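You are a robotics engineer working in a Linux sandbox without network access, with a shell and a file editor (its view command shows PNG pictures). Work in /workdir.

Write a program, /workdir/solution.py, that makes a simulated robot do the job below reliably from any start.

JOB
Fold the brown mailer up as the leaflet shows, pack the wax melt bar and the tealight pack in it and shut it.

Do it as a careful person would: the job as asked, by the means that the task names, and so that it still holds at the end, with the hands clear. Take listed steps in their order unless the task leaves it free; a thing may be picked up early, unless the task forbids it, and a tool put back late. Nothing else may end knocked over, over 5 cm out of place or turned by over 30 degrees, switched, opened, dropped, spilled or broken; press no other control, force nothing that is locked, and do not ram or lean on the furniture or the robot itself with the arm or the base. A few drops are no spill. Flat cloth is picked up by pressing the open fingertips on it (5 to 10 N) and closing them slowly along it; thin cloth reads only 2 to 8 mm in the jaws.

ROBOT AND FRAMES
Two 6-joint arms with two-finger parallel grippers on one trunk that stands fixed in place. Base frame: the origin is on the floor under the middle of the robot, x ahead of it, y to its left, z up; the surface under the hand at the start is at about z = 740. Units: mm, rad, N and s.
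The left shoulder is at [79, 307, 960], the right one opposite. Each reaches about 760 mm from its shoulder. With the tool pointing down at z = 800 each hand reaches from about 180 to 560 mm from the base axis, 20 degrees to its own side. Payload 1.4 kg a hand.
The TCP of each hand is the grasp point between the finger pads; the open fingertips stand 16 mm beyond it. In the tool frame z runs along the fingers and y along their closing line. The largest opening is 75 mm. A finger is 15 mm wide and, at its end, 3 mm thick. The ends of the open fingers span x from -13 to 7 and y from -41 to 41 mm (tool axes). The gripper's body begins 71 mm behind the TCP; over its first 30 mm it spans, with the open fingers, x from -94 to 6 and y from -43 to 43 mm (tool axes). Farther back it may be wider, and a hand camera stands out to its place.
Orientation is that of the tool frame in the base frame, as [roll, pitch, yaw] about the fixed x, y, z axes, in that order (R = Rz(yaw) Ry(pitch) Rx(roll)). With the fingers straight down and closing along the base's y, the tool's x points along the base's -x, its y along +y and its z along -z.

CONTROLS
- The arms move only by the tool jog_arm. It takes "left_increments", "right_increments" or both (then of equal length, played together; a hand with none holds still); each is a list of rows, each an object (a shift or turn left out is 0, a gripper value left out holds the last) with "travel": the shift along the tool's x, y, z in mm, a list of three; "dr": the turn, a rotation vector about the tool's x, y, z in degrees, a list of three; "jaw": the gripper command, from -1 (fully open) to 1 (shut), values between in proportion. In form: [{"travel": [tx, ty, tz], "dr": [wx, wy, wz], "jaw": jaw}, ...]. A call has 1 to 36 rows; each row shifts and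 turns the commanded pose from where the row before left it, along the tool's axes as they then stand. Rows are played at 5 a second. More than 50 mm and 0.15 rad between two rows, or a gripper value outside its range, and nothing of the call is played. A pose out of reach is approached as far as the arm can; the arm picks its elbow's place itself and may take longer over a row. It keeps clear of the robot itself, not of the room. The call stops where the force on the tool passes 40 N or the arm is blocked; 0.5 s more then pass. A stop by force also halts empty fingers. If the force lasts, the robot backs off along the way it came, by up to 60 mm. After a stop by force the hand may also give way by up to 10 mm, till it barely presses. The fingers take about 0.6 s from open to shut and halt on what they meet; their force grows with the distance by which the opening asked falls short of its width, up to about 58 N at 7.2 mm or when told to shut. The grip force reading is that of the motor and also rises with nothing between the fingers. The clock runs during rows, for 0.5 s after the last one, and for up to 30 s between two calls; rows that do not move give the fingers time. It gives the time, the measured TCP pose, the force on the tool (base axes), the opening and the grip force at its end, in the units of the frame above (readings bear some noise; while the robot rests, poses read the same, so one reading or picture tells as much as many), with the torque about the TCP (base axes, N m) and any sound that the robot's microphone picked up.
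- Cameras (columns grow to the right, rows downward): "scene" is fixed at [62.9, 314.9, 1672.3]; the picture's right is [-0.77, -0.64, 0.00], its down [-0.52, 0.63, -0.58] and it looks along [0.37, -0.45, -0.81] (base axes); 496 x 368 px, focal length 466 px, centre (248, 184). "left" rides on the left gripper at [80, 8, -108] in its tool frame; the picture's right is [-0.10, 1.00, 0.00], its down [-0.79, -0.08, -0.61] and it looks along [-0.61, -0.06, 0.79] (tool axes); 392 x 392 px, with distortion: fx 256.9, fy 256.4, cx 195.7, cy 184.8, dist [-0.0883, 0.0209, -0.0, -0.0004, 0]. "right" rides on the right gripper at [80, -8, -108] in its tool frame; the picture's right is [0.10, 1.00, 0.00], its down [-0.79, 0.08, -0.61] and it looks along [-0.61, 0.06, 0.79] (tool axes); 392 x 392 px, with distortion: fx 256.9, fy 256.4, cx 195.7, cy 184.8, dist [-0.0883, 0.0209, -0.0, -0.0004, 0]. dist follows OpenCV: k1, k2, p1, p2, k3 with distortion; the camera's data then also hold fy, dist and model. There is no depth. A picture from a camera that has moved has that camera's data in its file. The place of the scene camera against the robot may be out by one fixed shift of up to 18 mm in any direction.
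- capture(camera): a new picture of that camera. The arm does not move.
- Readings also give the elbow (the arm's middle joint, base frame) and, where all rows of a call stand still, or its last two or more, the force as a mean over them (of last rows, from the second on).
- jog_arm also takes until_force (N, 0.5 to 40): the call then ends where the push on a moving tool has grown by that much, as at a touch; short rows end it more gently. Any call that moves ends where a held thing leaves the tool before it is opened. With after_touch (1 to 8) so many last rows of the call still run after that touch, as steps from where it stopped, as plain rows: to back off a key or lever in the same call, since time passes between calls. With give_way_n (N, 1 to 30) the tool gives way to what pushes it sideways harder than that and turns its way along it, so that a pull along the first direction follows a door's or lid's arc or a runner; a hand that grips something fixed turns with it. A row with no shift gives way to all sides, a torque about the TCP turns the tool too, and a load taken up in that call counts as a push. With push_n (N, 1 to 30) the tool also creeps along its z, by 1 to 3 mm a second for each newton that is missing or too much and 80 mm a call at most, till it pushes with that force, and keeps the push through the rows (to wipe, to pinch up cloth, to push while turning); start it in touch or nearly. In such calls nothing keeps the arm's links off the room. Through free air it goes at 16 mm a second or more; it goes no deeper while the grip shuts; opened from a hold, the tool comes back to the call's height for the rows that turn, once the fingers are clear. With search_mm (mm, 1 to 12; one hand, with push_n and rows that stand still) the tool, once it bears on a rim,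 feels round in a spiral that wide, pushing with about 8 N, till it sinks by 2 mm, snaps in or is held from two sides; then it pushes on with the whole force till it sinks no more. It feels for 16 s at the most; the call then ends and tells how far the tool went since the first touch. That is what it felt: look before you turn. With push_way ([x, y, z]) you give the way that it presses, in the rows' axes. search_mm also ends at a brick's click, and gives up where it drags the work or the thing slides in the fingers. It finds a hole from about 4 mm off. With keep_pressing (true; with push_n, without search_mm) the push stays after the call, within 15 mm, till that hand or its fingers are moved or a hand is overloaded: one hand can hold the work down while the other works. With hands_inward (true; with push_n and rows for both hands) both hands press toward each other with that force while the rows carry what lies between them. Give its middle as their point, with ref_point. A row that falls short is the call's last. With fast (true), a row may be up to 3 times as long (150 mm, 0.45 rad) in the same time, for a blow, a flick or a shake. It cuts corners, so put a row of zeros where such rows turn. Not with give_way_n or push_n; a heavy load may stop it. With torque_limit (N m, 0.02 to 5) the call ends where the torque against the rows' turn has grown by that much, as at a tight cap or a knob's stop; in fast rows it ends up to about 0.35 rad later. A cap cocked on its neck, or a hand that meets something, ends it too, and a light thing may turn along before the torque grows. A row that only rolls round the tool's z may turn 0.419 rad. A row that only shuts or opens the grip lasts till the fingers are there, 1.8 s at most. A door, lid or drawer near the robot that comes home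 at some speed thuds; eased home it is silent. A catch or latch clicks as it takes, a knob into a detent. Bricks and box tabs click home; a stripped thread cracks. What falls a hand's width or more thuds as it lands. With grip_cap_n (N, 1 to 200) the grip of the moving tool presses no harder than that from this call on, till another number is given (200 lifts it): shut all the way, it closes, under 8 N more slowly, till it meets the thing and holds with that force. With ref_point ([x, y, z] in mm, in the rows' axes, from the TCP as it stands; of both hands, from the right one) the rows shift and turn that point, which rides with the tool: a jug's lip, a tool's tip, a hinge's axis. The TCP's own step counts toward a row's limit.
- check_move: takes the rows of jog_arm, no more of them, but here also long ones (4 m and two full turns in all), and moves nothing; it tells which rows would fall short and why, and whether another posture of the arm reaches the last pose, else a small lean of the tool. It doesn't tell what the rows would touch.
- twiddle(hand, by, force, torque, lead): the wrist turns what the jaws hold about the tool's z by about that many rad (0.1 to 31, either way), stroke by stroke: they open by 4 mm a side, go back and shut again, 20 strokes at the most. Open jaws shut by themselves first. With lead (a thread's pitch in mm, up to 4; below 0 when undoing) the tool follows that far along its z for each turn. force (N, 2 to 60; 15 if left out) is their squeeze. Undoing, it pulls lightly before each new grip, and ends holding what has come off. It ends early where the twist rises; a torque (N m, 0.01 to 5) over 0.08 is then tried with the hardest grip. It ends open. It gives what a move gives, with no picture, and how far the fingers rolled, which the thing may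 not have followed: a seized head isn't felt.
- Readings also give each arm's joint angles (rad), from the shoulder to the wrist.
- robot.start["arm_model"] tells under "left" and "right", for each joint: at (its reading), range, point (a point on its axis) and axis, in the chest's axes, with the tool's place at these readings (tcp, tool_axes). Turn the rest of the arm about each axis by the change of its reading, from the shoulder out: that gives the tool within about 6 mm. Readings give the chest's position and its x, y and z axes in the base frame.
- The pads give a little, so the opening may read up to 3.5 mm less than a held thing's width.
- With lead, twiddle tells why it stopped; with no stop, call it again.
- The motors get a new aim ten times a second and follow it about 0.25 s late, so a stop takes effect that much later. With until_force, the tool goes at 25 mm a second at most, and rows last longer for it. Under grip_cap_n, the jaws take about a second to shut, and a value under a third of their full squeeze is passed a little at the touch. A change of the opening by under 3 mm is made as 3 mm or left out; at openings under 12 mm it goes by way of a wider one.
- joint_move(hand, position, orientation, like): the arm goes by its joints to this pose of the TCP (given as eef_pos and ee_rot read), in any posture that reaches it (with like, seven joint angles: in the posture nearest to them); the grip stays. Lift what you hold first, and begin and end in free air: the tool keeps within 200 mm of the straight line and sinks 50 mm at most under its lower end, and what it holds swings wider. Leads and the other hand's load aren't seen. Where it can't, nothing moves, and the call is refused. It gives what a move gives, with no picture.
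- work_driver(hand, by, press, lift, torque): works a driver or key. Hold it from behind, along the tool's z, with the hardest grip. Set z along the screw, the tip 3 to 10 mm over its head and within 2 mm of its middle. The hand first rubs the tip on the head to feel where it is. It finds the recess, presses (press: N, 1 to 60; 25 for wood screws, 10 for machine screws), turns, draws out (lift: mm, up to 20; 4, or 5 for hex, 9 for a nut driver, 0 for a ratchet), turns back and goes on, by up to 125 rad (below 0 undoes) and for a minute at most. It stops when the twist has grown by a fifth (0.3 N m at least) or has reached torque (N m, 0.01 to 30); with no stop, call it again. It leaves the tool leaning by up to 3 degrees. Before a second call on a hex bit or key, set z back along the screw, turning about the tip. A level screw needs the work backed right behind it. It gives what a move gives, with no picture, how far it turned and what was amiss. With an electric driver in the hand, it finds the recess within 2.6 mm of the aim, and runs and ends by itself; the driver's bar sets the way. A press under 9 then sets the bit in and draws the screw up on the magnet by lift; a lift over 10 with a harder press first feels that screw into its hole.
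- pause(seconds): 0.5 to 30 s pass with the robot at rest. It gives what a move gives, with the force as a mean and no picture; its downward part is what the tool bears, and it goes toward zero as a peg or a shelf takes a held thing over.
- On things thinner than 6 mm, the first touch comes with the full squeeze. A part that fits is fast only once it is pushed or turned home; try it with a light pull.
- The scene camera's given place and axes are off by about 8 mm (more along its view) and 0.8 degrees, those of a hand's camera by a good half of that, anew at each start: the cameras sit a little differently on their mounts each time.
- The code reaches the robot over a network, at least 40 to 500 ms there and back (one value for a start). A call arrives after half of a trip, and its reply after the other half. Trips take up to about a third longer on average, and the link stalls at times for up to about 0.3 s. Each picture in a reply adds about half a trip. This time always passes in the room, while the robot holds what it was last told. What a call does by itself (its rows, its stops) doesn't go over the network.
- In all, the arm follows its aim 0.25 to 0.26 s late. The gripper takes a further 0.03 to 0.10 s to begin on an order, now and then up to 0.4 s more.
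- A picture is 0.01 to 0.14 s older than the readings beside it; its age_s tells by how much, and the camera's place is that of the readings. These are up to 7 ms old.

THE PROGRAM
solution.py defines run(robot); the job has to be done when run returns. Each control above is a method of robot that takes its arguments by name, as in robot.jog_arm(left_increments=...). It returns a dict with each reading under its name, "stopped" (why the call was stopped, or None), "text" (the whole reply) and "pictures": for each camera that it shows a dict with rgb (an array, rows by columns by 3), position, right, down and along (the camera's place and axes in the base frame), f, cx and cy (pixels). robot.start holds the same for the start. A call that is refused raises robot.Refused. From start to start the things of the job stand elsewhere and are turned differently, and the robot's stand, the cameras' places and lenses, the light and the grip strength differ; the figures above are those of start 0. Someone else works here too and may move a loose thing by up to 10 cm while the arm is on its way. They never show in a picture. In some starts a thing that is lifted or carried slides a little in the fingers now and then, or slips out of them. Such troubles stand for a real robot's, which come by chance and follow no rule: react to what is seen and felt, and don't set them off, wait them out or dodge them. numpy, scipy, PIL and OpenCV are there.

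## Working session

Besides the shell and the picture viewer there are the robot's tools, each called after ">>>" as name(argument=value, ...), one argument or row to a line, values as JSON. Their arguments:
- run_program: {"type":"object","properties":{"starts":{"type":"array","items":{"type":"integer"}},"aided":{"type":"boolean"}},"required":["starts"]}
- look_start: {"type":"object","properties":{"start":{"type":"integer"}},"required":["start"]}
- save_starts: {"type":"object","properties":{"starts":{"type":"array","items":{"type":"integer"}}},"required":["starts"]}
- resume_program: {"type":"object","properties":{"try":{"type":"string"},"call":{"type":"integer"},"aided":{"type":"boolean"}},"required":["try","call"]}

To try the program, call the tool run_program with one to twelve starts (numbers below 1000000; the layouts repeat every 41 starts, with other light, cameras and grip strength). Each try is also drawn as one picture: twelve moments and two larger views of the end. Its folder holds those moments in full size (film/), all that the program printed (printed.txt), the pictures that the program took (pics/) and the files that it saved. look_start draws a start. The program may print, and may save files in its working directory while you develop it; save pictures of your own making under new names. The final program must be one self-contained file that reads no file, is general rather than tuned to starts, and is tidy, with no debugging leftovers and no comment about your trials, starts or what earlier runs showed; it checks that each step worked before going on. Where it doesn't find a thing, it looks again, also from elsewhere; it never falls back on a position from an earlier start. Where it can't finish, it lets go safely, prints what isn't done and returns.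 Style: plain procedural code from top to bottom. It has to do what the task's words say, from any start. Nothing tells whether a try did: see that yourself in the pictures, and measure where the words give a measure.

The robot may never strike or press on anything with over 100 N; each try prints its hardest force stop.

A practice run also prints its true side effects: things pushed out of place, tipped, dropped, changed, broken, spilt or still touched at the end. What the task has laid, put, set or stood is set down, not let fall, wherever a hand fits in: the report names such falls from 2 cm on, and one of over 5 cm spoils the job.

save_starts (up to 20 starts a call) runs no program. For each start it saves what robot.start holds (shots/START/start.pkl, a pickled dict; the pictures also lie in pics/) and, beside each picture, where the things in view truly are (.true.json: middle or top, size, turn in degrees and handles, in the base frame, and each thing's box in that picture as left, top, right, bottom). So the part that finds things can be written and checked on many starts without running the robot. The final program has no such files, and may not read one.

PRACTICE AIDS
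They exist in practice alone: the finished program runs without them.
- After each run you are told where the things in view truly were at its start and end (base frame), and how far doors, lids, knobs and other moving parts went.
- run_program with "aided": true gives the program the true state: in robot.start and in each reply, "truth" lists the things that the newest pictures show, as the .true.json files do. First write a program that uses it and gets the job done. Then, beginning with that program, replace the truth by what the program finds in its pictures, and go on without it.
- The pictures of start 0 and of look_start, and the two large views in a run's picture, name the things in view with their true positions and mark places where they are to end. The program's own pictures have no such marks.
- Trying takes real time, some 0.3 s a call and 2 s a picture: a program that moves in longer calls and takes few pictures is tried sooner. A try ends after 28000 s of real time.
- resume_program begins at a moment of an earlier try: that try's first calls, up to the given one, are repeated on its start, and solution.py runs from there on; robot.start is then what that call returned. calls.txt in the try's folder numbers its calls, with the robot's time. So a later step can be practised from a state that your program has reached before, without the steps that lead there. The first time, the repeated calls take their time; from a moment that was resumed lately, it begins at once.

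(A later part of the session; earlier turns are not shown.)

```bash
cd /workdir/runs; for s in 26 1 8; do echo "=== $s"; sed -n '/^pack_tealights/,$p' 101_start$s/dev.txt | cut -c1-150 | grep -v "^ [rl] goal"; done
```

```text
=== 26
pack_tealights 650 c260
  item [ 396. -358.] 90 d [4. 6.] 2
  L29 c270 q0.43 [396 -22 y-91] 
  slip 0.78 [10.1 -1.1]
down r goal [3.4 0.  9. ] err [-1.7  2.5  3. ] felt [-0.4  0.5 -6.2] [396 -22 y-91] front=89
  packed 0.95 [-9.6  4.2]
pack_wax 693 c275
  item [384. 210.] 84 d [-7.  1.] 0
  L30 c285 q0.60 [396 -22 y-91] 
  slip 0.68 [-5.8  3.6]
down l goal [-7.7  0.  28. ] err [0.6 1.1 1.5] felt [ 0.8  0.5 -5.1] [396 -22 y-91] 
  packed 0.99 [8.  2.5]
fold_wings 730 c290
  L31 c292 q0.65 [396 -22 y-91] 
  L32 c296 q0.43 [396 -22 y-91] 
  L33 c304 q0.62 [403 -27 y-91] back=90 llw=100 rlw=58 | d[5 7 -0]
    .clamped [402 -27 y-92] rlw=166
  L34 c311 q0.51 [404 -22 y-93] llw=58
    .clamped [404 -22 y-93] flap=55 llw=163 lid=-32
  L35 c318 q0.61 [404 -22 y-93] rlw=99
    .forward [404 -22 y-93] llw=172 lid=60
  L36 c326 q0.29* [413 -29 y-89] lid=26 | llw~162
  L37 c330 q0.37 [417 -31 y-90] llw=104
shut_lid 837 c330
  L38 c333 q0.67 [417 -31 y-90] 
  L39 c337 q0.57 [400 -32 y-91] 
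  L40 c341 q0.63 [403 -30 y-91] flap=107 lid=42
  L41 c344 q0.65 [400 -30 y-91] flap=115
  L42 c347 q0.48 [400 -30 y-91] lid=71
    .tucked [398 -29 y-91] flap=103
  L43 c351 q0.68 [397 -30 y-92] 
    .pressed [397 -30 y-92] flap=98 llw=106 lid=80
  L44 c356 q0.52 [397 -30 y-92] llw=103 | lid~86 flap~89
IK left miss 8 lean 18 [0.09, 1.12, 0.42, 1.5, 0.81, 0.03]
IK left miss 9 lean 12 [0.07, 1.05, 0.42, 1.5, 1.0, 0.01]
=== 1
pack_tealights 590 c267
  item [ 454. -416.] 48 d [2. 2.] -1
  L30 c277 q0.49 [411 -62 y-89]  | lt~81 li~99
  slip 0.76 [ 6.7 -0. ]
down r goal [6.8 0.  9. ] err [ 4.  -3.1  2.4] felt [-0.8  0.8 -5. ] [412 -62 y-89] 
  packed 0.89 [-4.2  0.1]
pack_wax 628 c282
  item [414. 166.] 72 d [ 1. -4.] 0
  L31 c292 q0.62 [412 -62 y-89] flap=57 lbe=89 | lt~80 li~100
  slip 0.76 [11.1  1.7]
down l goal [-24.6   0.   28. ] err [-0.8  2.6  2. ] felt [ 1.2  0.5 -5.7] [412 -62 y-89] 
  packed 0.96 [-11.    5.3]
fold_wings 663 c297
  L32 c299 q0.65 [412 -62 y-89]  | lt~80 li~100
  L33 c303 q0.51 [412 -62 y-89]  | lt~80 li~100
  L34 c311 q0.67 [408 -50 y-90] llw=100 rlw=57 | lt~80 li~100
    .clamped [408 -52 y-91] rlw=165
  L35 c318 q0.54 [410 -47 y-92] llw=57 | lt~80 li~100
    .clamped [412 -49 y-92] llw=162 lid=-31
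  L36 c325 q0.64 [414 -53 y-91] rlw=100 | lt~80 li~100
    .forward [421 -57 y-89] back=91 llw=172 lid=60
  L37 c332 q0.34 [426 -59 y-88] lid=26 | lt~80 li~100 llw~162
  L38 c336 q0.46 [432 -64 y-91] llw=104 lid=29 | lt~80 li~100
shut_lid 749 c336
  L39 c339 q0.66 [432 -64 y-91]  | lt~79 li~100
IK left miss 0 lean 12 [0.4, 1.49, 0.42, 0.91, 0.64, 0.55]
  L40 c343 q0.64 [406 -64 y-92]  | lt~79 li~100
  L41 c347 q0.66 [406 -64 y-92] flap=107 lid=46 | lt~80 li~100
  L42 c350 q0.68 [406 -64 y-92] flap=115 | lt~80 li~100
  L43 c353 q0.52 [406 -64 y-92] llw=102 lid=65 | lt~80 li~100
  L44 c356 q0.56 [407 -63 y-92]  | lt~80 li~100
    .tucked [410 -61 y-92] flap=104 llw=97 lid=67
  L45 c360 q0.31 [400 -63 y-94] flap=71 lid=42 | lid~80 flap~98 lt~80 li~100
    .pressed [390 -61 y-91] flap=68 lid=78
IK left miss 0 lean 7 [0.44, 1.48, 0.42, 1.06, 0.63, 0.45]
IK left miss 0 lean 9 [0.3, 1.36, 0.42, 1.32, 0.62, 0.26]
  L46 c366 q0.04* [387 -61 y-92] lid=46 | lid~96 flap~88 lt~80 li~100
TROUBLE the mailer is not to be seen as it should be
IK left miss 2 lean 9 [0.1, 1.2, 0.42, 1.5, 0.66, 0.11]
IK left miss 13 lean 14 [0.08, 1.09, 0.42, 1.5, 0.85, 0.09]
  L47 c379 q0.41* [387 -61 y-92]  | lid~94 flap~88 lt~80
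shut_lid 824 c379
=== 8
pack_tealights 516 c252
  item [ 428. -266.] 93 d [ 1. -1.] 1
  L29 c262 q0.43 [400 3 y-90] 
  slip 0.79 [7.6 0.3]
down r goal [5.9 0.  9. ] err [-1.2  2.   4.6] felt [-1.1  1.2 -6.8] [400 3 y-90] 
  packed 0.94 [-9.7  1.7]
pack_wax 550 c267
  item [460. 402.] 93 d [ 6. -1.] 0
  L30 c277 q0.53 [400 3 y-90] 
  slip 0.72 [-3.6  1.4]
down l goal [-9.9  0.  28. ] err [ 0.4 -0.1  3.1] felt [-0.   0.2 -4.4] [400 3 y-90] 
  packed 0.97 [0.5 0.9]
fold_wings 581 c282
  L31 c284 q0.61 [400 3 y-90] 
  L32 c288 q0.44 [400 3 y-90] 
  L33 c296 q0.67 [402 0 y-87 t1] llw=97 rlw=58 | d[8 2 -2]
    .clamped [406 -2 y-86 t1] flap=40 lid=-39 rlw=168
  L34 c303 q0.53 [407 5 y-89] llw=56 lid=-36
    .clamped [404 -5 y-84] llw=158 rlw=170
  L35 c310 q0.46 [410 -12 y-80 t1] rlw=101 | d[6 8 -1] | rlw~94
IK right miss 0 lean 12 [0.01, 0.98, 0.78, 1.5, 0.61, -1.19]
    .forward [416 -17 y-82] llw=172 lid=57
  L36 c317 q0.34 [421 -14 y-80] lid=23 | llw~151 rlw~95
  L37 c321 q0.43 [424 -20 y-81] llw=103 | d[3 7 -0] | rlw~94
shut_lid 661 c321
  L38 c325 q0.48* [424 -20 y-81]  | d[-10 7 -0] | rlw~94
IK right miss 0 lean 15 [0.51, 0.91, 0.77, 1.5, 0.85, -1.04]
  L39 c330 q0.19* [362 -36 y-62] back=91 flap=42 | d[-7 2 -1]
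IK right miss 0 lean 14 [0.6, 0.79, 1.06, 1.5, 0.99, -1.35]
  L40 c335 q0.33* [383 -25 y-62] flap=80 lid=50 | d[15 -11 -0] | llw~97
  L41 c338 q0.53 [393 -29 y-60] flap=113 lid=42 | d[9 -3 -1]
  L42 c341 q0.59 [397 -33 y-59] flap=115 lid=76 | d[8 0 -0]
    .tucked [398 -33 y-58] flap=100
  L43 c345 q0.71 [398 -33 y-58]  | d[8 0 -1]
    .pressed [398 -33 y-58] llw=107 lid=79
  L44 c350 q0.50 [398 -33 y-58]  | d[6 2 -0] | lid~87 flap~87 llw~98
IK right miss 0 lean 12 [0.41, 0.36, 1.2, 1.5, 1.06, -1.68]
```

```bash
cd /workdir/dev; wc -l *.py; cat job.py
```

```text
    74 clash.py
    77 dbg.py
     7 dry.py
     9 ed.py
     1 exp.py
    31 final.py
     1 from.py
    21 it.py
     9 it2.py
     7 it3.py
   942 job.py
   609 job_087.py
    35 kin.py
    34 lib0.py
    17 loop.py
    22 lv.py
    89 main.py
     6 mk.py
    49 model.py
    17 mont.py
   325 motion.py
    14 off.py
    19 plot.py
    48 pv.py
    27 replay.py
   207 see.py
   374 steps.py
    11 strip.py
    16 t1.py
    49 t2.py
    17 t3.py
    27 t4.py
    22 t5.py
    15 t6.py
    20 t7.py
   234 track.py
    11 truth.py
     1 upto.py
    13 v1.py
     9 v2.py
    20 vis0.py
  3536 total

# ---------------------------------------------------------------- places on the mailer
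# The mailer's frame has its origin under the middle of the base, y toward the lid and z up.

def place(point, along, edge, force=(0, 0, 0), opening=None, side="right"):
    """A waypoint given in the mailer's frame; for the left hand x is mirrored."""
    flip = vec(SIGN[side], 1, 1)
    return way(state.box @ tool(flip * point, flip * along, flip * edge), state.box[:3, :3] @ (flip * force), opening)


def where(side):
    return apply(invert(state.box), tip(side)[:3, 3])


def slope(degrees, end=BACK):
    """The direction up a front or back wall that stands at this angle."""
    return vec(0, end * cosd(degrees), sind(degrees))


def on_wall(x, degrees, radius, end):
    return vec(x, end * HALF_DEPTH, 1.5) + radius * slope(degrees, end)


def swung(side, pose, point, axis, degrees):
    """The pose turned about a line of the mailer's frame."""
    flip = vec(SIGN[side], 1, 1)
    hinge = state.box @ frame(origin=flip * point)
    return hinge @ frame(about(flip * axis, SIGN[side] * degrees)) @ invert(hinge) @ pose


def above(pose, height):
    return frame(origin=(0, 0, height)) @ pose


def both(make):
    return {side: make(side) for side in SIDES}


def hold_down(side, y, elevation, end, force=16):
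    """Press the flat card onto the table with shut fingers."""
    point, along = vec(0, y, 3), -slope(elevation, end)
    move(speed=160, **{side: place(point - 70 * along, along, -EX, opening=0)})
    move(rest=1, **{side: way(touch(side, place(point, along, -EX).pose), -force * EZ)})


def ease_off(side):
    """Let the push of a hand die away where it stands."""
    state.arms[side].goal = read_joints(side)
    move(rest=2, **{side: goal(side)})


def back_off(side, distance, opening=None):
    ease_off(side)
    pose = goal(side)
    move(speed=140, options=dict(grip_cap_n=200),
         **{side: [way(pose, opening=opening)] * (1 if opening is None else 3) + [pose @ frame(origin=(0, 0, -distance))]})
    state.arms[side].grip = None
    anchor(side)


def shut(cap, **hands):
    """Shut the fingers with at most this force, and wait till they have met what lies between them."""
    for _ in range(5):
        before = both(opening_of)
        move(rest=4, options=dict(grip_cap_n=cap), **{side: way(pose, opening=0) for side, pose in hands.items()})
        if all(opening_of(side) < 3 or before[side] - opening_of(side) < 1 for side in hands):
            return


def pinch(grip, cap=200, **hands):
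    """Shut the fingers on a wall of the mailer."""
    shut(cap, **{side: point.pose for side, point in hands.items()})
    for side in hands:
        state.arms[side].grip = grip
        if not 1.0 < opening_of(side) < 12:
            print('  opening', opening_of(side))
            raise Trouble(f"the {side} hand missed the {grip}")


def check(name, least):
    if state.angles[name] < least:
        raise Trouble(f"the {name} panel does not stay folded")


def is_placed(target, mm, degrees):
    return np.linalg.norm((target - state.box)[:2, 3]) < mm and abs(wrap(heading(state.box) - heading(target))) < degrees


def free_middle(left, right):
    """The y nearest to the robot's middle that leaves this much room to the items on either side."""
    low, high = state.items["tealight pack"][1, 3] + 60 + right, state.items["wax melt bar"][1, 3] - 50 - left
    return np.clip(np.clip(0, low, high) if low < high else (low + high) / 2, -125, 80)


# ---------------------------------------------------------------- the flat blank, with its lid to the left

def slide_blank(target):
    """One stroke: both hands press on the flat blank and slide it toward `target`; they go farther, as they slip."""
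    middle, press = vec(0, 60, 0), 12
    swing = np.clip(1.35 * wrap(heading(target) - heading(state.box)), -50, 50)
    shift = 1.15 * (apply(target, middle) - apply(state.box, middle))

    def blank(share):
        centre = apply(state.box, middle) + share * shift
        return flat_pose(*centre[:2], heading(state.box) + share * swing) @ frame(origin=-middle)

    def choose_spot(side):
        spots = np.array([(x, y, 3) for x in range(-195, 196, 10) for y in range(-85, 251, 10) if abs(x) <= 55 or abs(y) <= 25], float)
        tracks = np.array([apply(blank(share), spots) for share in (0, 0.5, 1)])
        reach = np.linalg.norm((tracks - state.arms[side].points[0])[..., :2], axis=2)
        awkward = np.maximum(345 - tracks[..., 0], reach - 500).clip(0).max(0)
        outward = -SIGN[side] * (tracks - apply(blank(0.5), middle))[..., 1].mean(0)
        return spots[np.argmax(np.minimum(outward, 170) - 5 * awkward)]

    def hand(side, share, height=0, force=(0, 0, 0)):
        return way(tool(apply(blank(share), grips[side]) + height * EZ, vec(0.15, 0.35 * SIGN[side], -1), -EX), force, 0)

    grips = both(choose_spot)
    move(speed=200, **both(lambda side: [hand(side, 0, 70), hand(side, 0, 12)]))
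    move(speed=35, rest=1, **both(lambda side: hand(side, 0, -4)))
    grips = both(lambda side: apply(invert(blank(0)), tip(side)[:3, 3]))
    paths = both(lambda side: [hand(side, 0, 0, -press * EZ)] * 2)
    for side in SIDES:
        for share in np.linspace(0.25, 1, 4):
            along = unit(apply(blank(share), grips[side]) - apply(blank(share - 0.25), grips[side]))
            paths[side].append(hand(side, share, 0, press * (0.45 * along - EZ)))
    with suppress(Trouble):
        move(speed=150, rest=1, **paths)
    for side in SIDES:
        state.arms[side].goal = read_joints(side)
    move(speed=200, **both(lambda side: [goal(side), goal(side), above(goal(side), 140)]))
    anchor(*SIDES)
    expect(box=blank(0.75), mm=25, degrees=12)


def bring_blank():
    target = flat_pose(WORK_X, free_middle(250, 250) - 75, 3)
    for _ in range(10):
        if is_placed(target, 18, 7):
            return
        slide_blank(target)
        look()
    raise Trouble("the blank does not slide to where both hands reach it")


def lift_edge(push, top):
    """Push on the tuck flap's edge with one open finger of the left hand and carry it up by friction."""
    gap, lean = 60, 8
    lengths = vec(WALL, LID, FLAP)

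    def finger(y, z, degrees, force=(0, 0, 0)):
        return place(vec(0, y, z) + gap / 2 * slope(degrees, FRONT), -slope(90 - degrees), -EX, force, gap)

    def contact():
        return (where("left") - gap / 2 * slope(lean, FRONT))[1:]

    edge = HALF_DEPTH + lengths.sum()
    move(speed=160, left=[finger(edge + 12, max(contact()[1], 40), lean), finger(edge + 11, 20, lean)])
    touch("left", finger(edge + 10, 0, lean).pose, depth=4)
    y, z = contact()
    move(speed=20, rest=1, left=[finger(y, z, lean, (0, -force, -3)) for force in np.linspace(0, 8, 5)])
    move(speed=20, left=finger(contact()[0], z, lean, (0, -push, -2)))
    y, path = contact()[0] - lengths.sum(), []
    for root in np.arange(1.5, top + 0.1, 1.5):
        bends = np.cumsum([root, 1.15 * root, 0.4 * min(root, 16)])
        point = vec(y + lengths @ cosd(bends), z + lengths @ sind(bends))
        path.append(finger(*point, lean + bends[2], -push * slope(bends[2]) + (0.8 + root / 12) * slope(bends[2] + 90)))
    move(speed=60, rest=top // 3, left=path)
    move(speed=150, left=finger(*point + vec(32, 0), lean + bends[2]))


def lift_lid():
    """Bend the lid up a little, so that a finger can get under it."""
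    move(speed=160, right=place(vec(0, -40, 100), -slope(56, FRONT), -EX, opening=0), left=place(vec(0, 255, 130), -slope(82), -EX, opening=60))
    look()
    hold_down("right", -6, 56, FRONT)
    for attempt in range(4):
        lift_edge(5 + attempt, 9)
        lift_edge(7.5 + attempt, 21)
        expect(mm=3, degrees=2, back=(4, 4), lid=(4, 4), flap=(2, 3))
        look()
        if corner("flap", (0, FLAP_TIP))[2] > 10:
            return
    raise Trouble("the lid does not come off the table")


def scoop(radius, degrees, end, force=0.0):
    """Shut fingers that come from behind the lid, at a place measured from the front or back crease."""
    point = vec(0, end * HALF_DEPTH, 1.5) + radius * slope(degrees)
    return place(point, -slope(np.interp(point[2], (5, 40), (42, 35))), -EX, force * slope(degrees + 90), 0)


def reach_under(panel, edge, depth=14):
    """Slip the left fingertips between the table and the raised edge of the lid or its flap."""
    low = np.degrees(np.clip(0.35 * corner(panel, (0, HALF_DEPTH + edge))[2] - 1, 2, 7) / edge)
    move(speed=140, left=[scoop(edge + 55, 20, BACK), scoop(edge + 35, 7, BACK), scoop(edge + 20, low, BACK)])
    move(speed=50, left=scoop(edge - depth, low, BACK))


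def bend_wall(side, end, start, peak, hold, beyond=0.0, radius=47):
    """Push a wall or the tuck flap over from outside and keep it there while the crease sets."""
    def finger(degrees, force=0.0):
        point = on_wall(0, degrees, radius, end) - 5 * slope(degrees + 90, end) + beyond * EY
        return place(point, -slope(42 if degrees < 40 else 38, end), -EX, force * slope(degrees + 90, end), 0)

    force = peak / 25
    move(speed=70, **{side: [finger(a, force * a / peak) for a in np.linspace(start, peak, 8)]})
    for _ in range(2):
        behind = (goal(side) - tip(side))[:3, 3] @ state.box[:3, :3] @ slope(peak + 90, end)
        force += np.clip(0.25 * behind, -3, 3)
        move(rest=2 * hold, **{side: finger(peak, force)})
    peek('peak')
    move(speed=80, **{side: [finger(a) for a in np.linspace(peak - 10, 45, 6)]})


def crease_flap():
    if state.angles["flap"] > 50:
        return
    bring_blank()
    lift_lid()
    reach_under("flap", WALL + LID + FLAP, 18)
    back_off("right", 40)
    hold_down("right", 178, 48, FRONT, 14)
    bend_wall("left", BACK, 14, 122, 3, WALL + LID, 42)
    back_off("right", 90)
    back_off("left", 90)
    expect(mm=5, degrees=3, back=(3, 3), lid=(2, 3), flap=(65, 15))
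    look()
    check("flap", 50)


def start_front_crease():
    """With the front wall held on the table, swing the rest of the blank up about the front crease."""
    if state.angles["front"] > 18:
        return
    hold_down("right", -78, 50, FRONT)
    reach_under("lid", WALL + LID)
    move(speed=120, rest=8, left=[scoop(radius, degrees, FRONT, 1.5) for radius, degrees in
                                  ((245, 10), (240, 22), (230, 35), (220, 50), (215, 65), (212, 78), (210, 88))])
    peek('peak')
    move(speed=140, left=[scoop(215, 65, FRONT), scoop(225, 45, FRONT), scoop(250, 22, FRONT), scoop(340, 14, FRONT)])
    move(speed=30, right=[goal("right"), place(on_wall(0, 50, 30, FRONT) + 4 * EZ, -slope(60, FRONT), -EX)])
    move(speed=140, right=[place(vec(0, -85, 85), -slope(60, FRONT), -EX), place(vec(0, -150, 80), -slope(45, FRONT), -EX)],
         left=[place(vec(0, 300, 200), -slope(50), -EX), place(vec(0, 70, 170), -slope(75), -EX)])
    expect(mm=10, degrees=6, tilt=(12, 8), front=(35, 15), back=(3, 5), lid=(3, 4))
    look()
    check("front", 18)


def raise_front_wall():
    if state.angles["front"] > 74:
        return
    hold_down("left", 30, 75, BACK)
    move(speed=100, right=[place(vec(0, -135, 20), -slope(42, FRONT), -EX, opening=0), place(vec(0, -100, 8), -slope(42, FRONT), -EX)])
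    bend_wall("right", FRONT, 25, 152, 8)
    back_off("left", 150)
    back_off("right", 70)
    expect(mm=6, degrees=4, tilt=(14, 8), front=(82, 10), back=(3, 5))
    look()
    check("front", 74)


def raise_back_wall():
    if state.angles["back"] > 45:
        return
    move(speed=160, right=[place(vec(0, -110, 130), -slope(55, FRONT), -EX), place(vec(0, -35, 100), -slope(70, FRONT), -EX)],
         left=[place(vec(0, 220, 230), -slope(50), -EX), place(vec(0, 300, 130), -slope(35), -EX)])
    hold_down("right", 0, 71, FRONT)
    expect(mm=3, degrees=2, front=(None, 5))
    look()
    reach_under("lid", WALL + LID)
    move(speed=100, left=[scoop(145, degrees, BACK, 1) for degrees in (12, 24, 36, 48)]
         + [scoop(120, 56, BACK, 1.5), scoop(90, 62, BACK, 2), scoop(76, 32, BACK, 1), scoop(50, 50, BACK, 1.5)])
    bend_wall("left", BACK, 60, 108, 3)
    back_off("right", 130)
    move(speed=160, left=[scoop(170, 25, BACK), scoop(260, 40, BACK)])
    expect(mm=8, degrees=5, front=(None, 5), back=(59, 10), lid=(8, 10), flap=(None, 5))
    look()
    check("back", 45)


# ---------------------------------------------------------------- turning the lid away from the robot

def front_pinch(side, radius, lean, opening=None):
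    """Fingers astride the front wall, leaning toward their own side."""
    degrees = state.angles["front"]
    along = -cosd(lean) * slope(degrees, FRONT) - sind(lean) * EX
    return place(on_wall(48 if lean else 35, degrees, radius, FRONT), along, EX if lean else -EX, opening=opening, side=side)


def hold_front(side, lean=30):
    if state.arms[side].grip == "front wall":
        return
    move(speed=150, **{side: [front_pinch(side, 135, lean, 40), front_pinch(side, 95, lean)]})
    look()
    move(speed=70, rest=1, **{side: [front_pinch(side, 75, lean), front_pinch(side, 38, lean)]})
    pinch("front wall", **{side: front_pinch(side, 38, lean)})


def carry_box(side, y, degrees=-90, x=WORK_X):
    """Slide the pinched mailer to another place on the table."""
    target = flat_pose(x, y, degrees)
    if is_placed(target, 12, 5):
        return
    grip = invert(state.box) @ goal(side)
    raised = frame(origin=(0, 0, 3))
    move(speed=90, **{side: [raised @ blend(state.box, target, share) @ grip for share in np.linspace(0, 1, 7)] + [target @ grip]})
    expect(box=target, mm=10, degrees=6, front=(None, 3))


def turn_mailer():
    if heading(state.box) < -50:
        return
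    note_items(state.views + [take_view("scene")])
    hold_front("right", 0)
    middle = free_middle(250, 250)
    move(speed=200, left=tool(vec(330, middle + 330, 960), vec(0.2, -0.2, -1), -EX))
    carry_box("right", middle, -62)
    back_off("right", 70, 40)
    move(speed=200, right=tool(vec(330, middle - 260, 900), vec(0.2, 0.4, -1), -EX))
    look()


# ---------------------------------------------------------------- ears and side walls

def side_finger(side, point, elevation, lean=25, force=(0, 0, 0), gap=0):
    """The inner fingertip of a hand that comes from its own side, leaning away from the lid."""
    down = vec(-cosd(elevation), 0, -sind(elevation))
    middle = vec(*point) + gap / 2 * vec(sind(elevation), 0, -cosd(elevation))
< truncated lines 373-636 >
        back_off("left", 80, 34)
        fly(left=beside("left"))
        look()


# ---------------------------------------------------------------- packing

def leaning(pose):
    """The grip on an item: a little off its middle, and leaning the way of the camera."""
    return pose @ frame(about(EY, -14), (10, 0, 0))


def grasp_of(side, item):
    """Of the two ways to take an item across its width, the one with the camera on the outer side if the wrist allows."""
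    outward = item[:3, 0] * np.sign(-SIGN[side] * item[1, 0] + 1e-9)
    choices = [tool(item[:3, 3] + 7 * EZ, -EZ, way_round * outward) for way_round in (1, -1)]
    return choices[int(abs(posture(side, choices[0])[0][5]) > 1.9)]


def locate(side, name):
    """Look down on an item until it shows clearly under the hand; where it does not show, look along the table."""
    places = [flat_pose(x, -SIGN[side] * y, 90) for y in (330, 450, 210) for x in (440, 330)]
    guess = state.items[name]
    for _ in range(10):
        fly(**{side: way(above(grasp_of(side, guess), 125), opening=72)})
        score, found = find_item(take_view(side), name)
        if score > 0.75 and np.linalg.norm((found - guess)[:2, 3]) < 30:
            state.items[name] = found
            return found
        if score < 0.4:
            score, found = find_item(take_view("scene"), name)
            if score < 0.62 or np.linalg.norm((found - guess)[:2, 3]) < 30:
                found, places = places[0], places[1:] + places[:1]
        guess = found
    raise Trouble(f"the {name} is not to be found")


def is_packed(side, name, floor):
    score, found = find_item(take_view(side), name, floor)
    print('  packed', round(score, 2), None if found is None else (invert(state.box) @ found)[:2, 3])
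    return score > 0.4 and (abs((invert(state.box) @ found)[:2, 3]) < (45, 35)).all()


def check_grip(side, name):
    state.arms[side].grip = name if 34 < opening_of(side) < 48 else None
    if not state.arms[side].grip:
        raise Trouble(f"the {name} is not between the fingers")


def slip_of(side, name):
    """How far outward the held item lies from where it was gripped."""
    middle = (tip(side) @ invert(leaning(np.eye(4))))[:3, 3]
    score, found = find_item(state.views[SIDES.index(side)], name, middle[2] - TABLE_Z - 9)
    print('  slip', round(score, 2), None if found is None else (found[:3, 3] - middle) @ state.box[:3, :2])
    return np.clip(SIGN[side] * (found[:3, 3] - middle) @ state.box[:3, 0] - 3.5, -30, 30) if score > 0.55 else 0.0


def pack(side, name, floor):
    def inside(x, height):
        return leaning(place(vec(x, 0, height + 7), -EZ, EX, side=side).pose)

    if state.arms[side].grip != name:
        if name in state.tried:
            fly(**{side: way(inside(25, 110), opening=72)})
            if is_packed(side, name, floor):
                return fly(**{side: beside(side)})
        grasp = leaning(grasp_of(side, locate(side, name)))
        report_item(name)
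        move(speed=100, rest=1, **{side: [above(grasp, 50), grasp]})
        shut(14, **{side: grasp})
        check_grip(side, name)
        state.tried.add(name)
        move(speed=130, **{side: above(grasp, 90)})
        check_grip(side, name)
    fly(speed=160, **{side: inside(190, 95)})
    check_grip(side, name)
    move(speed=120, **{side: inside(30, 95)})
    look()
    check_grip(side, name)
    x = -slip_of(side, name)
    move(speed=60, rest=1, **{side: [inside(x, 85), inside(x, 65), inside(x, floor - 1)]})
    check_grip(side, name)
    show(side, 'down')
    move(rest=2, **{side: way(goal(side), opening=52)})
    state.arms[side].grip = None
    move(speed=100, options=dict(grip_cap_n=200), **{side: [inside(x, 80), way(inside(25, 110), opening=72)]})
    if not is_packed(side, name, floor):
        raise Trouble(f"the {name} does not lie in the mailer")
    fly(**{side: beside(side)})
    expect(mm=6, degrees=3)


def pack_tealights():
    pack("right", "tealight pack", 3)


def pack_wax():
    pack("left", "wax melt bar", 22)


# ---------------------------------------------------------------- wings, tuck flap and lid

def wing_corner(side, x, off, gap=50, force=0, swing=6):
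    """The front fingertip on the wing's outer face, the other one behind the lid."""
    return lid_finger(side, (x, 46 + 0.3 * (x - 56), off), state.angles["lid"], 21, swing, gap, -force * EX)


def expect_wing(side, angle, doubt):
    expect(mm=4, degrees=2, lid=(None, 3), **{side + " lid wing": (angle, doubt)})


def crease_wings():
    """Each hand pinches a wing; they turn them in one after the other, as the arms would meet otherwise."""
    fly(**both(lambda side: at_wing(side, 110)))
    move(speed=100, **both(lambda side: at_wing(side, 85)))
    look()
    move(speed=70, **both(lambda side: [at_wing(side, 70), at_wing(side, 30)]))
    pinch("wing", 12, **both(lambda side: at_wing(side, 30)))
    expect(box=flat_pose(WORK_X, np.clip(state.box[1, 3], -50, 50), -90), mm=6, degrees=3)
    for left, right in (((45,) * 6, (45, 60, 75, 90, 102, 112)), ((45, 50, 60, 75, 90, 102, 112), (98, 84, 70, 58, 52, 52, 52)), ((100,), (58,))):
        move(speed=100, rest=2, left=[wing_pinch("left", a) for a in left], right=[wing_pinch("right", a) for a in right])
    expect_wing("left", 100, 5)


def leave_wing(side):
    move(speed=110, options=dict(grip_cap_n=200),
         **{side: [wing_pinch(side, 58, gap=30)] * 3 + [wing_pinch(side, 56, 85, 30), wing_pinch(side, 30, 90, 50), wing_corner(side, 140, 29)]})
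    expect_wing(side, 57, 6)


def clamp_wings(*sides):
    """Push wings in from outside and clamp them nearly flat on the lid; a hand that has none to push holds against that."""
    def stage(speed, *stages, rest=0):
        holders = {side: [way(goal(side), -force * SIGN[side] * state.box[:3, 0]) for *_, force, _ in stages] for side in SIDES}
        move(speed=speed, rest=rest, **holders | {side: [wing_corner(side, *values) for values in stages] for side in sides})

    look()
    stage(50, (125, 30, 50, 0, 6), (100, 30, 50, 0, 6), (86, 30, 50, 1, 6), (76, 30, 50, 2, 6), (67, 30, 50, 2.5, 6))
    stage(35, (58, 28, 38, 2, 4), (52, 18, 25, 1, 2))
    stage(20, (52, 10.5, 12.2, 0, 0), rest=8)
    peek('clamped')
    for side in sides:
        state.arms[side].grip = "wing"
        expect_wing(side, 163, 5)


def release_wing(side):
    """Slide outward before opening wide, or the wing wedges between the pads as it springs back."""
    move(speed=30, options=dict(grip_cap_n=200), **{side: [wing_corner(side, 52, 15, 20)] * 3 + [wing_corner(side, 64, 18, 24), wing_corner(side, 82, 22, 32)]})
    move(speed=100, **{side: wing_corner(side, 140, 29)})
    state.arms[side].grip = None
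    expect_wing(side, 98, 7)
    look()
    check(side + " lid wing", 80)


def bend_lid_forward():
    """The left hand turns the clamped lid over the box, so that it stays leaning forward."""
    pinch("wing", 20, left=way(goal("left")))
    held, lid = goal("left"), state.angles["lid"]
    move(speed=90, rest=12, left=[swung("left", held, on_lid(0, 0), EX, a - lid) for a in np.linspace(lid, 62, 8)])
    peek('forward')
    move(speed=70, left=[swung("left", held, on_lid(0, 0), EX, a - lid) for a in (44, 26)])
    expect(mm=5, degrees=3, lid=(26, 5), flap=(None, 4))
    look()


def fold_wings():
    """A wing that has been pressed flat stays past upright, and so goes inside the side wall."""
    if state.angles["lid"] > 10:
        return
    look()
    centre_box()
    if min(state.angles[side + " lid wing"] for side in SIDES) < 80:
        crease_wings()
        leave_wing("right")
        clamp_wings("right")
        move(speed=100, left=[wing_pinch("left", a) for a in (84, 70, 58)])
        leave_wing("left")
        clamp_wings("left")
    else:
        fly(**both(lambda side: wing_corner(side, 150, 30)))
        clamp_wings(*SIDES)
    release_wing("right")
    move(speed=150, right=lid_finger("right", (190, 100, 50), state.angles["lid"], 30, 12))
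    bend_lid_forward()
    release_wing("left")


def on_lid(lid, up, off=0.0):
    return on_wall(0, 90, WALL, BACK) + up * slope(90 + lid) + off * slope(lid)


def backstop(behind, away=0, force=0):
    """The left fingertips behind the back wall."""
    return place(vec(0, 59 + behind, 44) + away * vec(0.75, 0.15, 0.6), -vec(0.75, 0.3, 0.6), -EY, -force * EY, 0, "left")


def fingers_across(front, rear, force):
    """The right hand's open fingers, one behind the other, with their tips at these points."""
    down = np.cross(unit(rear - front), EX)
    return place((front + rear) / 2 - 3 * down, cosd(30) * down - sind(30) * EX, EX, force, np.linalg.norm(rear - front) + 2)


def over_ridge(lid, flap, height=0, push=0, down=0, radius=38):
    """One fingertip on the tuck flap and the other on the lid; the push points at the lid's crease."""
    front = on_lid(lid, LID) + radius * slope(90 + lid + flap) + 1.5 * slope(lid + flap)
    behind = np.sqrt(48 ** 2 - (radius * sind(flap)) ** 2) - radius * cosd(flap)
    return fingers_across(front + height * EZ, on_lid(lid, LID - behind, 1.5) + height * EZ, push * unit(on_lid(0, 0) - front) - down * EZ)


def over_lid(lid, up, off=1.5, force=0):
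    """The rear fingertip on the lid, the front one out beyond the flap."""
    return fingers_across(on_lid(lid, up, off) + vec(0, -62, 6), on_lid(lid, up, off), -force * EZ)


def back_box():
    """Set the left fingertips against the back wall, so that the box cannot slide away."""
    nearer = np.clip(state.box[0, 3] - WORK_X + 4, 4, 30)
    move(speed=70, left=[backstop(14), backstop(-nearer)])
    expect(box=state.box @ frame(origin=-nearer * EY), mm=5, degrees=3)
    move(speed=70, right=over_ridge(state.angles["lid"], state.angles["flap"], 25))
    look()


def squeeze_flap():
    """Bend the tuck flap in so far that its edge passes behind the front wall. Gives the push that this takes."""
    lid, flap, push, held = state.angles["lid"], state.angles["flap"], 3.0, goal("left")
    move(speed=40, right=over_ridge(lid, flap))
    shares = np.linspace(0.2, 1, 5)
    for enough in (112, 108, 106, 104):
        move(speed=40, rest=3, left=[way(held, -0.6 * push * share * state.box[:3, 1]) for share in shares],
             right=[over_ridge(lid + (42 - lid) * np.sqrt(share), flap + (115 - flap) * share, 0, push * share) for share in shares])
        expect(mm=2, degrees=1, lid=(44, 6), flap=(108, 12))
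        look()
        show('right'); show('left')
        if state.angles["flap"] > enough:
            return push
        push, shares = push + min(0.16 * (117 - state.angles["flap"]), 2), [1]
    raise Trouble("the tuck flap does not bend in")


def tuck_flap():
    """Bring the lid down with the flap squeezed in; once that is well behind the front wall, its friction holds the lid."""
    push = squeeze_flap()
    path = (50, 58, 65, 70)
    for down in (2.5, 5, 7):
        move(speed=30, rest=2, right=[over_ridge(lid, 115, 0, push, down * (lid - 42) / 28) for lid in path])
        expect(mm=3, degrees=2, lid=(68, 6), flap=(112, 6))
        look()
        show('right'); show('left')
        path = path[-1:]
        if state.angles["lid"] > 66:
            break
    move(speed=40, left=goal("left"), right=[over_ridge(75, 104, 0, 0, down + 1, 25), over_lid(80, 56, force=5)])
    peek('tucked')
    move(speed=80, right=over_lid(78, 60, 45))
    expect(mm=6, degrees=3, lid=(76, 8), flap=(98, 8))
    look()
    check("flap", 82)


def press_lid():
    move(speed=60, right=[over_lid(state.angles["lid"], 82, 20), over_lid(state.angles["lid"], 82)])
    move(speed=40, rest=15, right=[over_lid(85, 82, force=4), over_lid(91, 82, force=9)])
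    peek('pressed')
    move(speed=60, right=[over_lid(90, 82, 4), over_lid(90, 82, 90)], left=[backstop(12), backstop(12, 100)])
    expect(mm=6, degrees=3, lid=(91, 4), flap=(88, 4), **{side + " lid wing": (None, 2) for side in SIDES})
    look()


def shut_lid():
    if state.angles["lid"] > 86:
        return
    fly(left=backstop(15, 100), right=over_ridge(state.angles["lid"], state.angles["flap"], 60))
    look()
    if state.angles["lid"] < 60 or state.angles["flap"] < 82:
        back_box()
        tuck_flap()
    press_lid()
    check("lid", 86)


# ---------------------------------------------------------------- the whole job

def overlook(y=170):
    fly(**both(lambda side: way(tool(vec(320, -SIGN[side] * y, 950), -EZ, -EX), opening=75)))


def survey():
    """Find the blank and the items, and learn how the hands' cameras sit."""
    views = [take_view(camera, picture) for camera, picture in state.robot.start["pictures"].items()]
    note_items(views)
    for y in (170, 300, 420):
        overlook(y)
        views = [take_view(camera) for camera in ("scene", *SIDES)]
        for view in views[1:]:
            state.arms[view.camera].mount = find_mount(view.camera, view.picture)
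        found = search(views, state.belief)
        if quality(found) > SURE:
            settle(views, found)
        note_items(views)
        if state.views and len(state.items) == len(ITEMS):
            return
    raise Trouble("the blank and both items are not to be found")


def withdraw(side):
    """Let go of the mailer and draw the hand back the way it points, as far as the trunk allows, then up."""
    arm, pose = state.arms[side], goal(side)
    if pose[2, 3] > TABLE_Z + 190:
        return
    if arm.grip not in ITEMS:
        room = (apply(pose, (0, 0, -200))[0] - 190) / max(pose[0, 2], 0.1)
        with suppress(Trouble):
            back_off(side, np.clip(room, 40, 130), np.clip(opening_of(side) + 14, 36, 75) if opening_of(side) > 1 else None)
        pose, arm.grip = goal(side), None
    point = np.maximum(pose[:3, 3] - 40 * SIGN[side] * EY * (arm.grip is None), (330, -600, TABLE_Z + 200))
    with suppress(Trouble):
        move(speed=140, **{side: frame(pose[:3, :3], point)})


def stand_clear():
    for side in sorted(SIDES, key=lambda side: state.arms[side].grip is not None):
        withdraw(side)
    for side in SIDES:
        if state.arms[side].grip not in ITEMS:
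            move(options=dict(grip_cap_n=200), **{side: goal(side)})
            fly(**{side: way(tool(vec(320, -SIGN[side] * 200, 950), -EZ, -EX), opening=75)})


def recover():
    """After a mishap: take the hands away and see how things stand."""
    stand_clear()
    if state.views:
        look_anew()


def put_back(side):
    """Set a held item down where it was taken."""
    grasp = leaning(grasp_of(side, state.items[state.arms[side].grip]))
    fly(speed=160, **{side: above(grasp, 90)})
    move(speed=80, rest=1, **{side: grasp})
    move(rest=3, **{side: way(grasp, opening=60)})
    state.arms[side].grip = None


STEPS = [survey, crease_flap, start_front_crease, raise_front_wall, raise_back_wall, turn_mailer, fold_right_ears, fold_left_ears,
         raise_left_side, close_left_side, close_right_side, pack_tealights, pack_wax, fold_wings, shut_lid]
```

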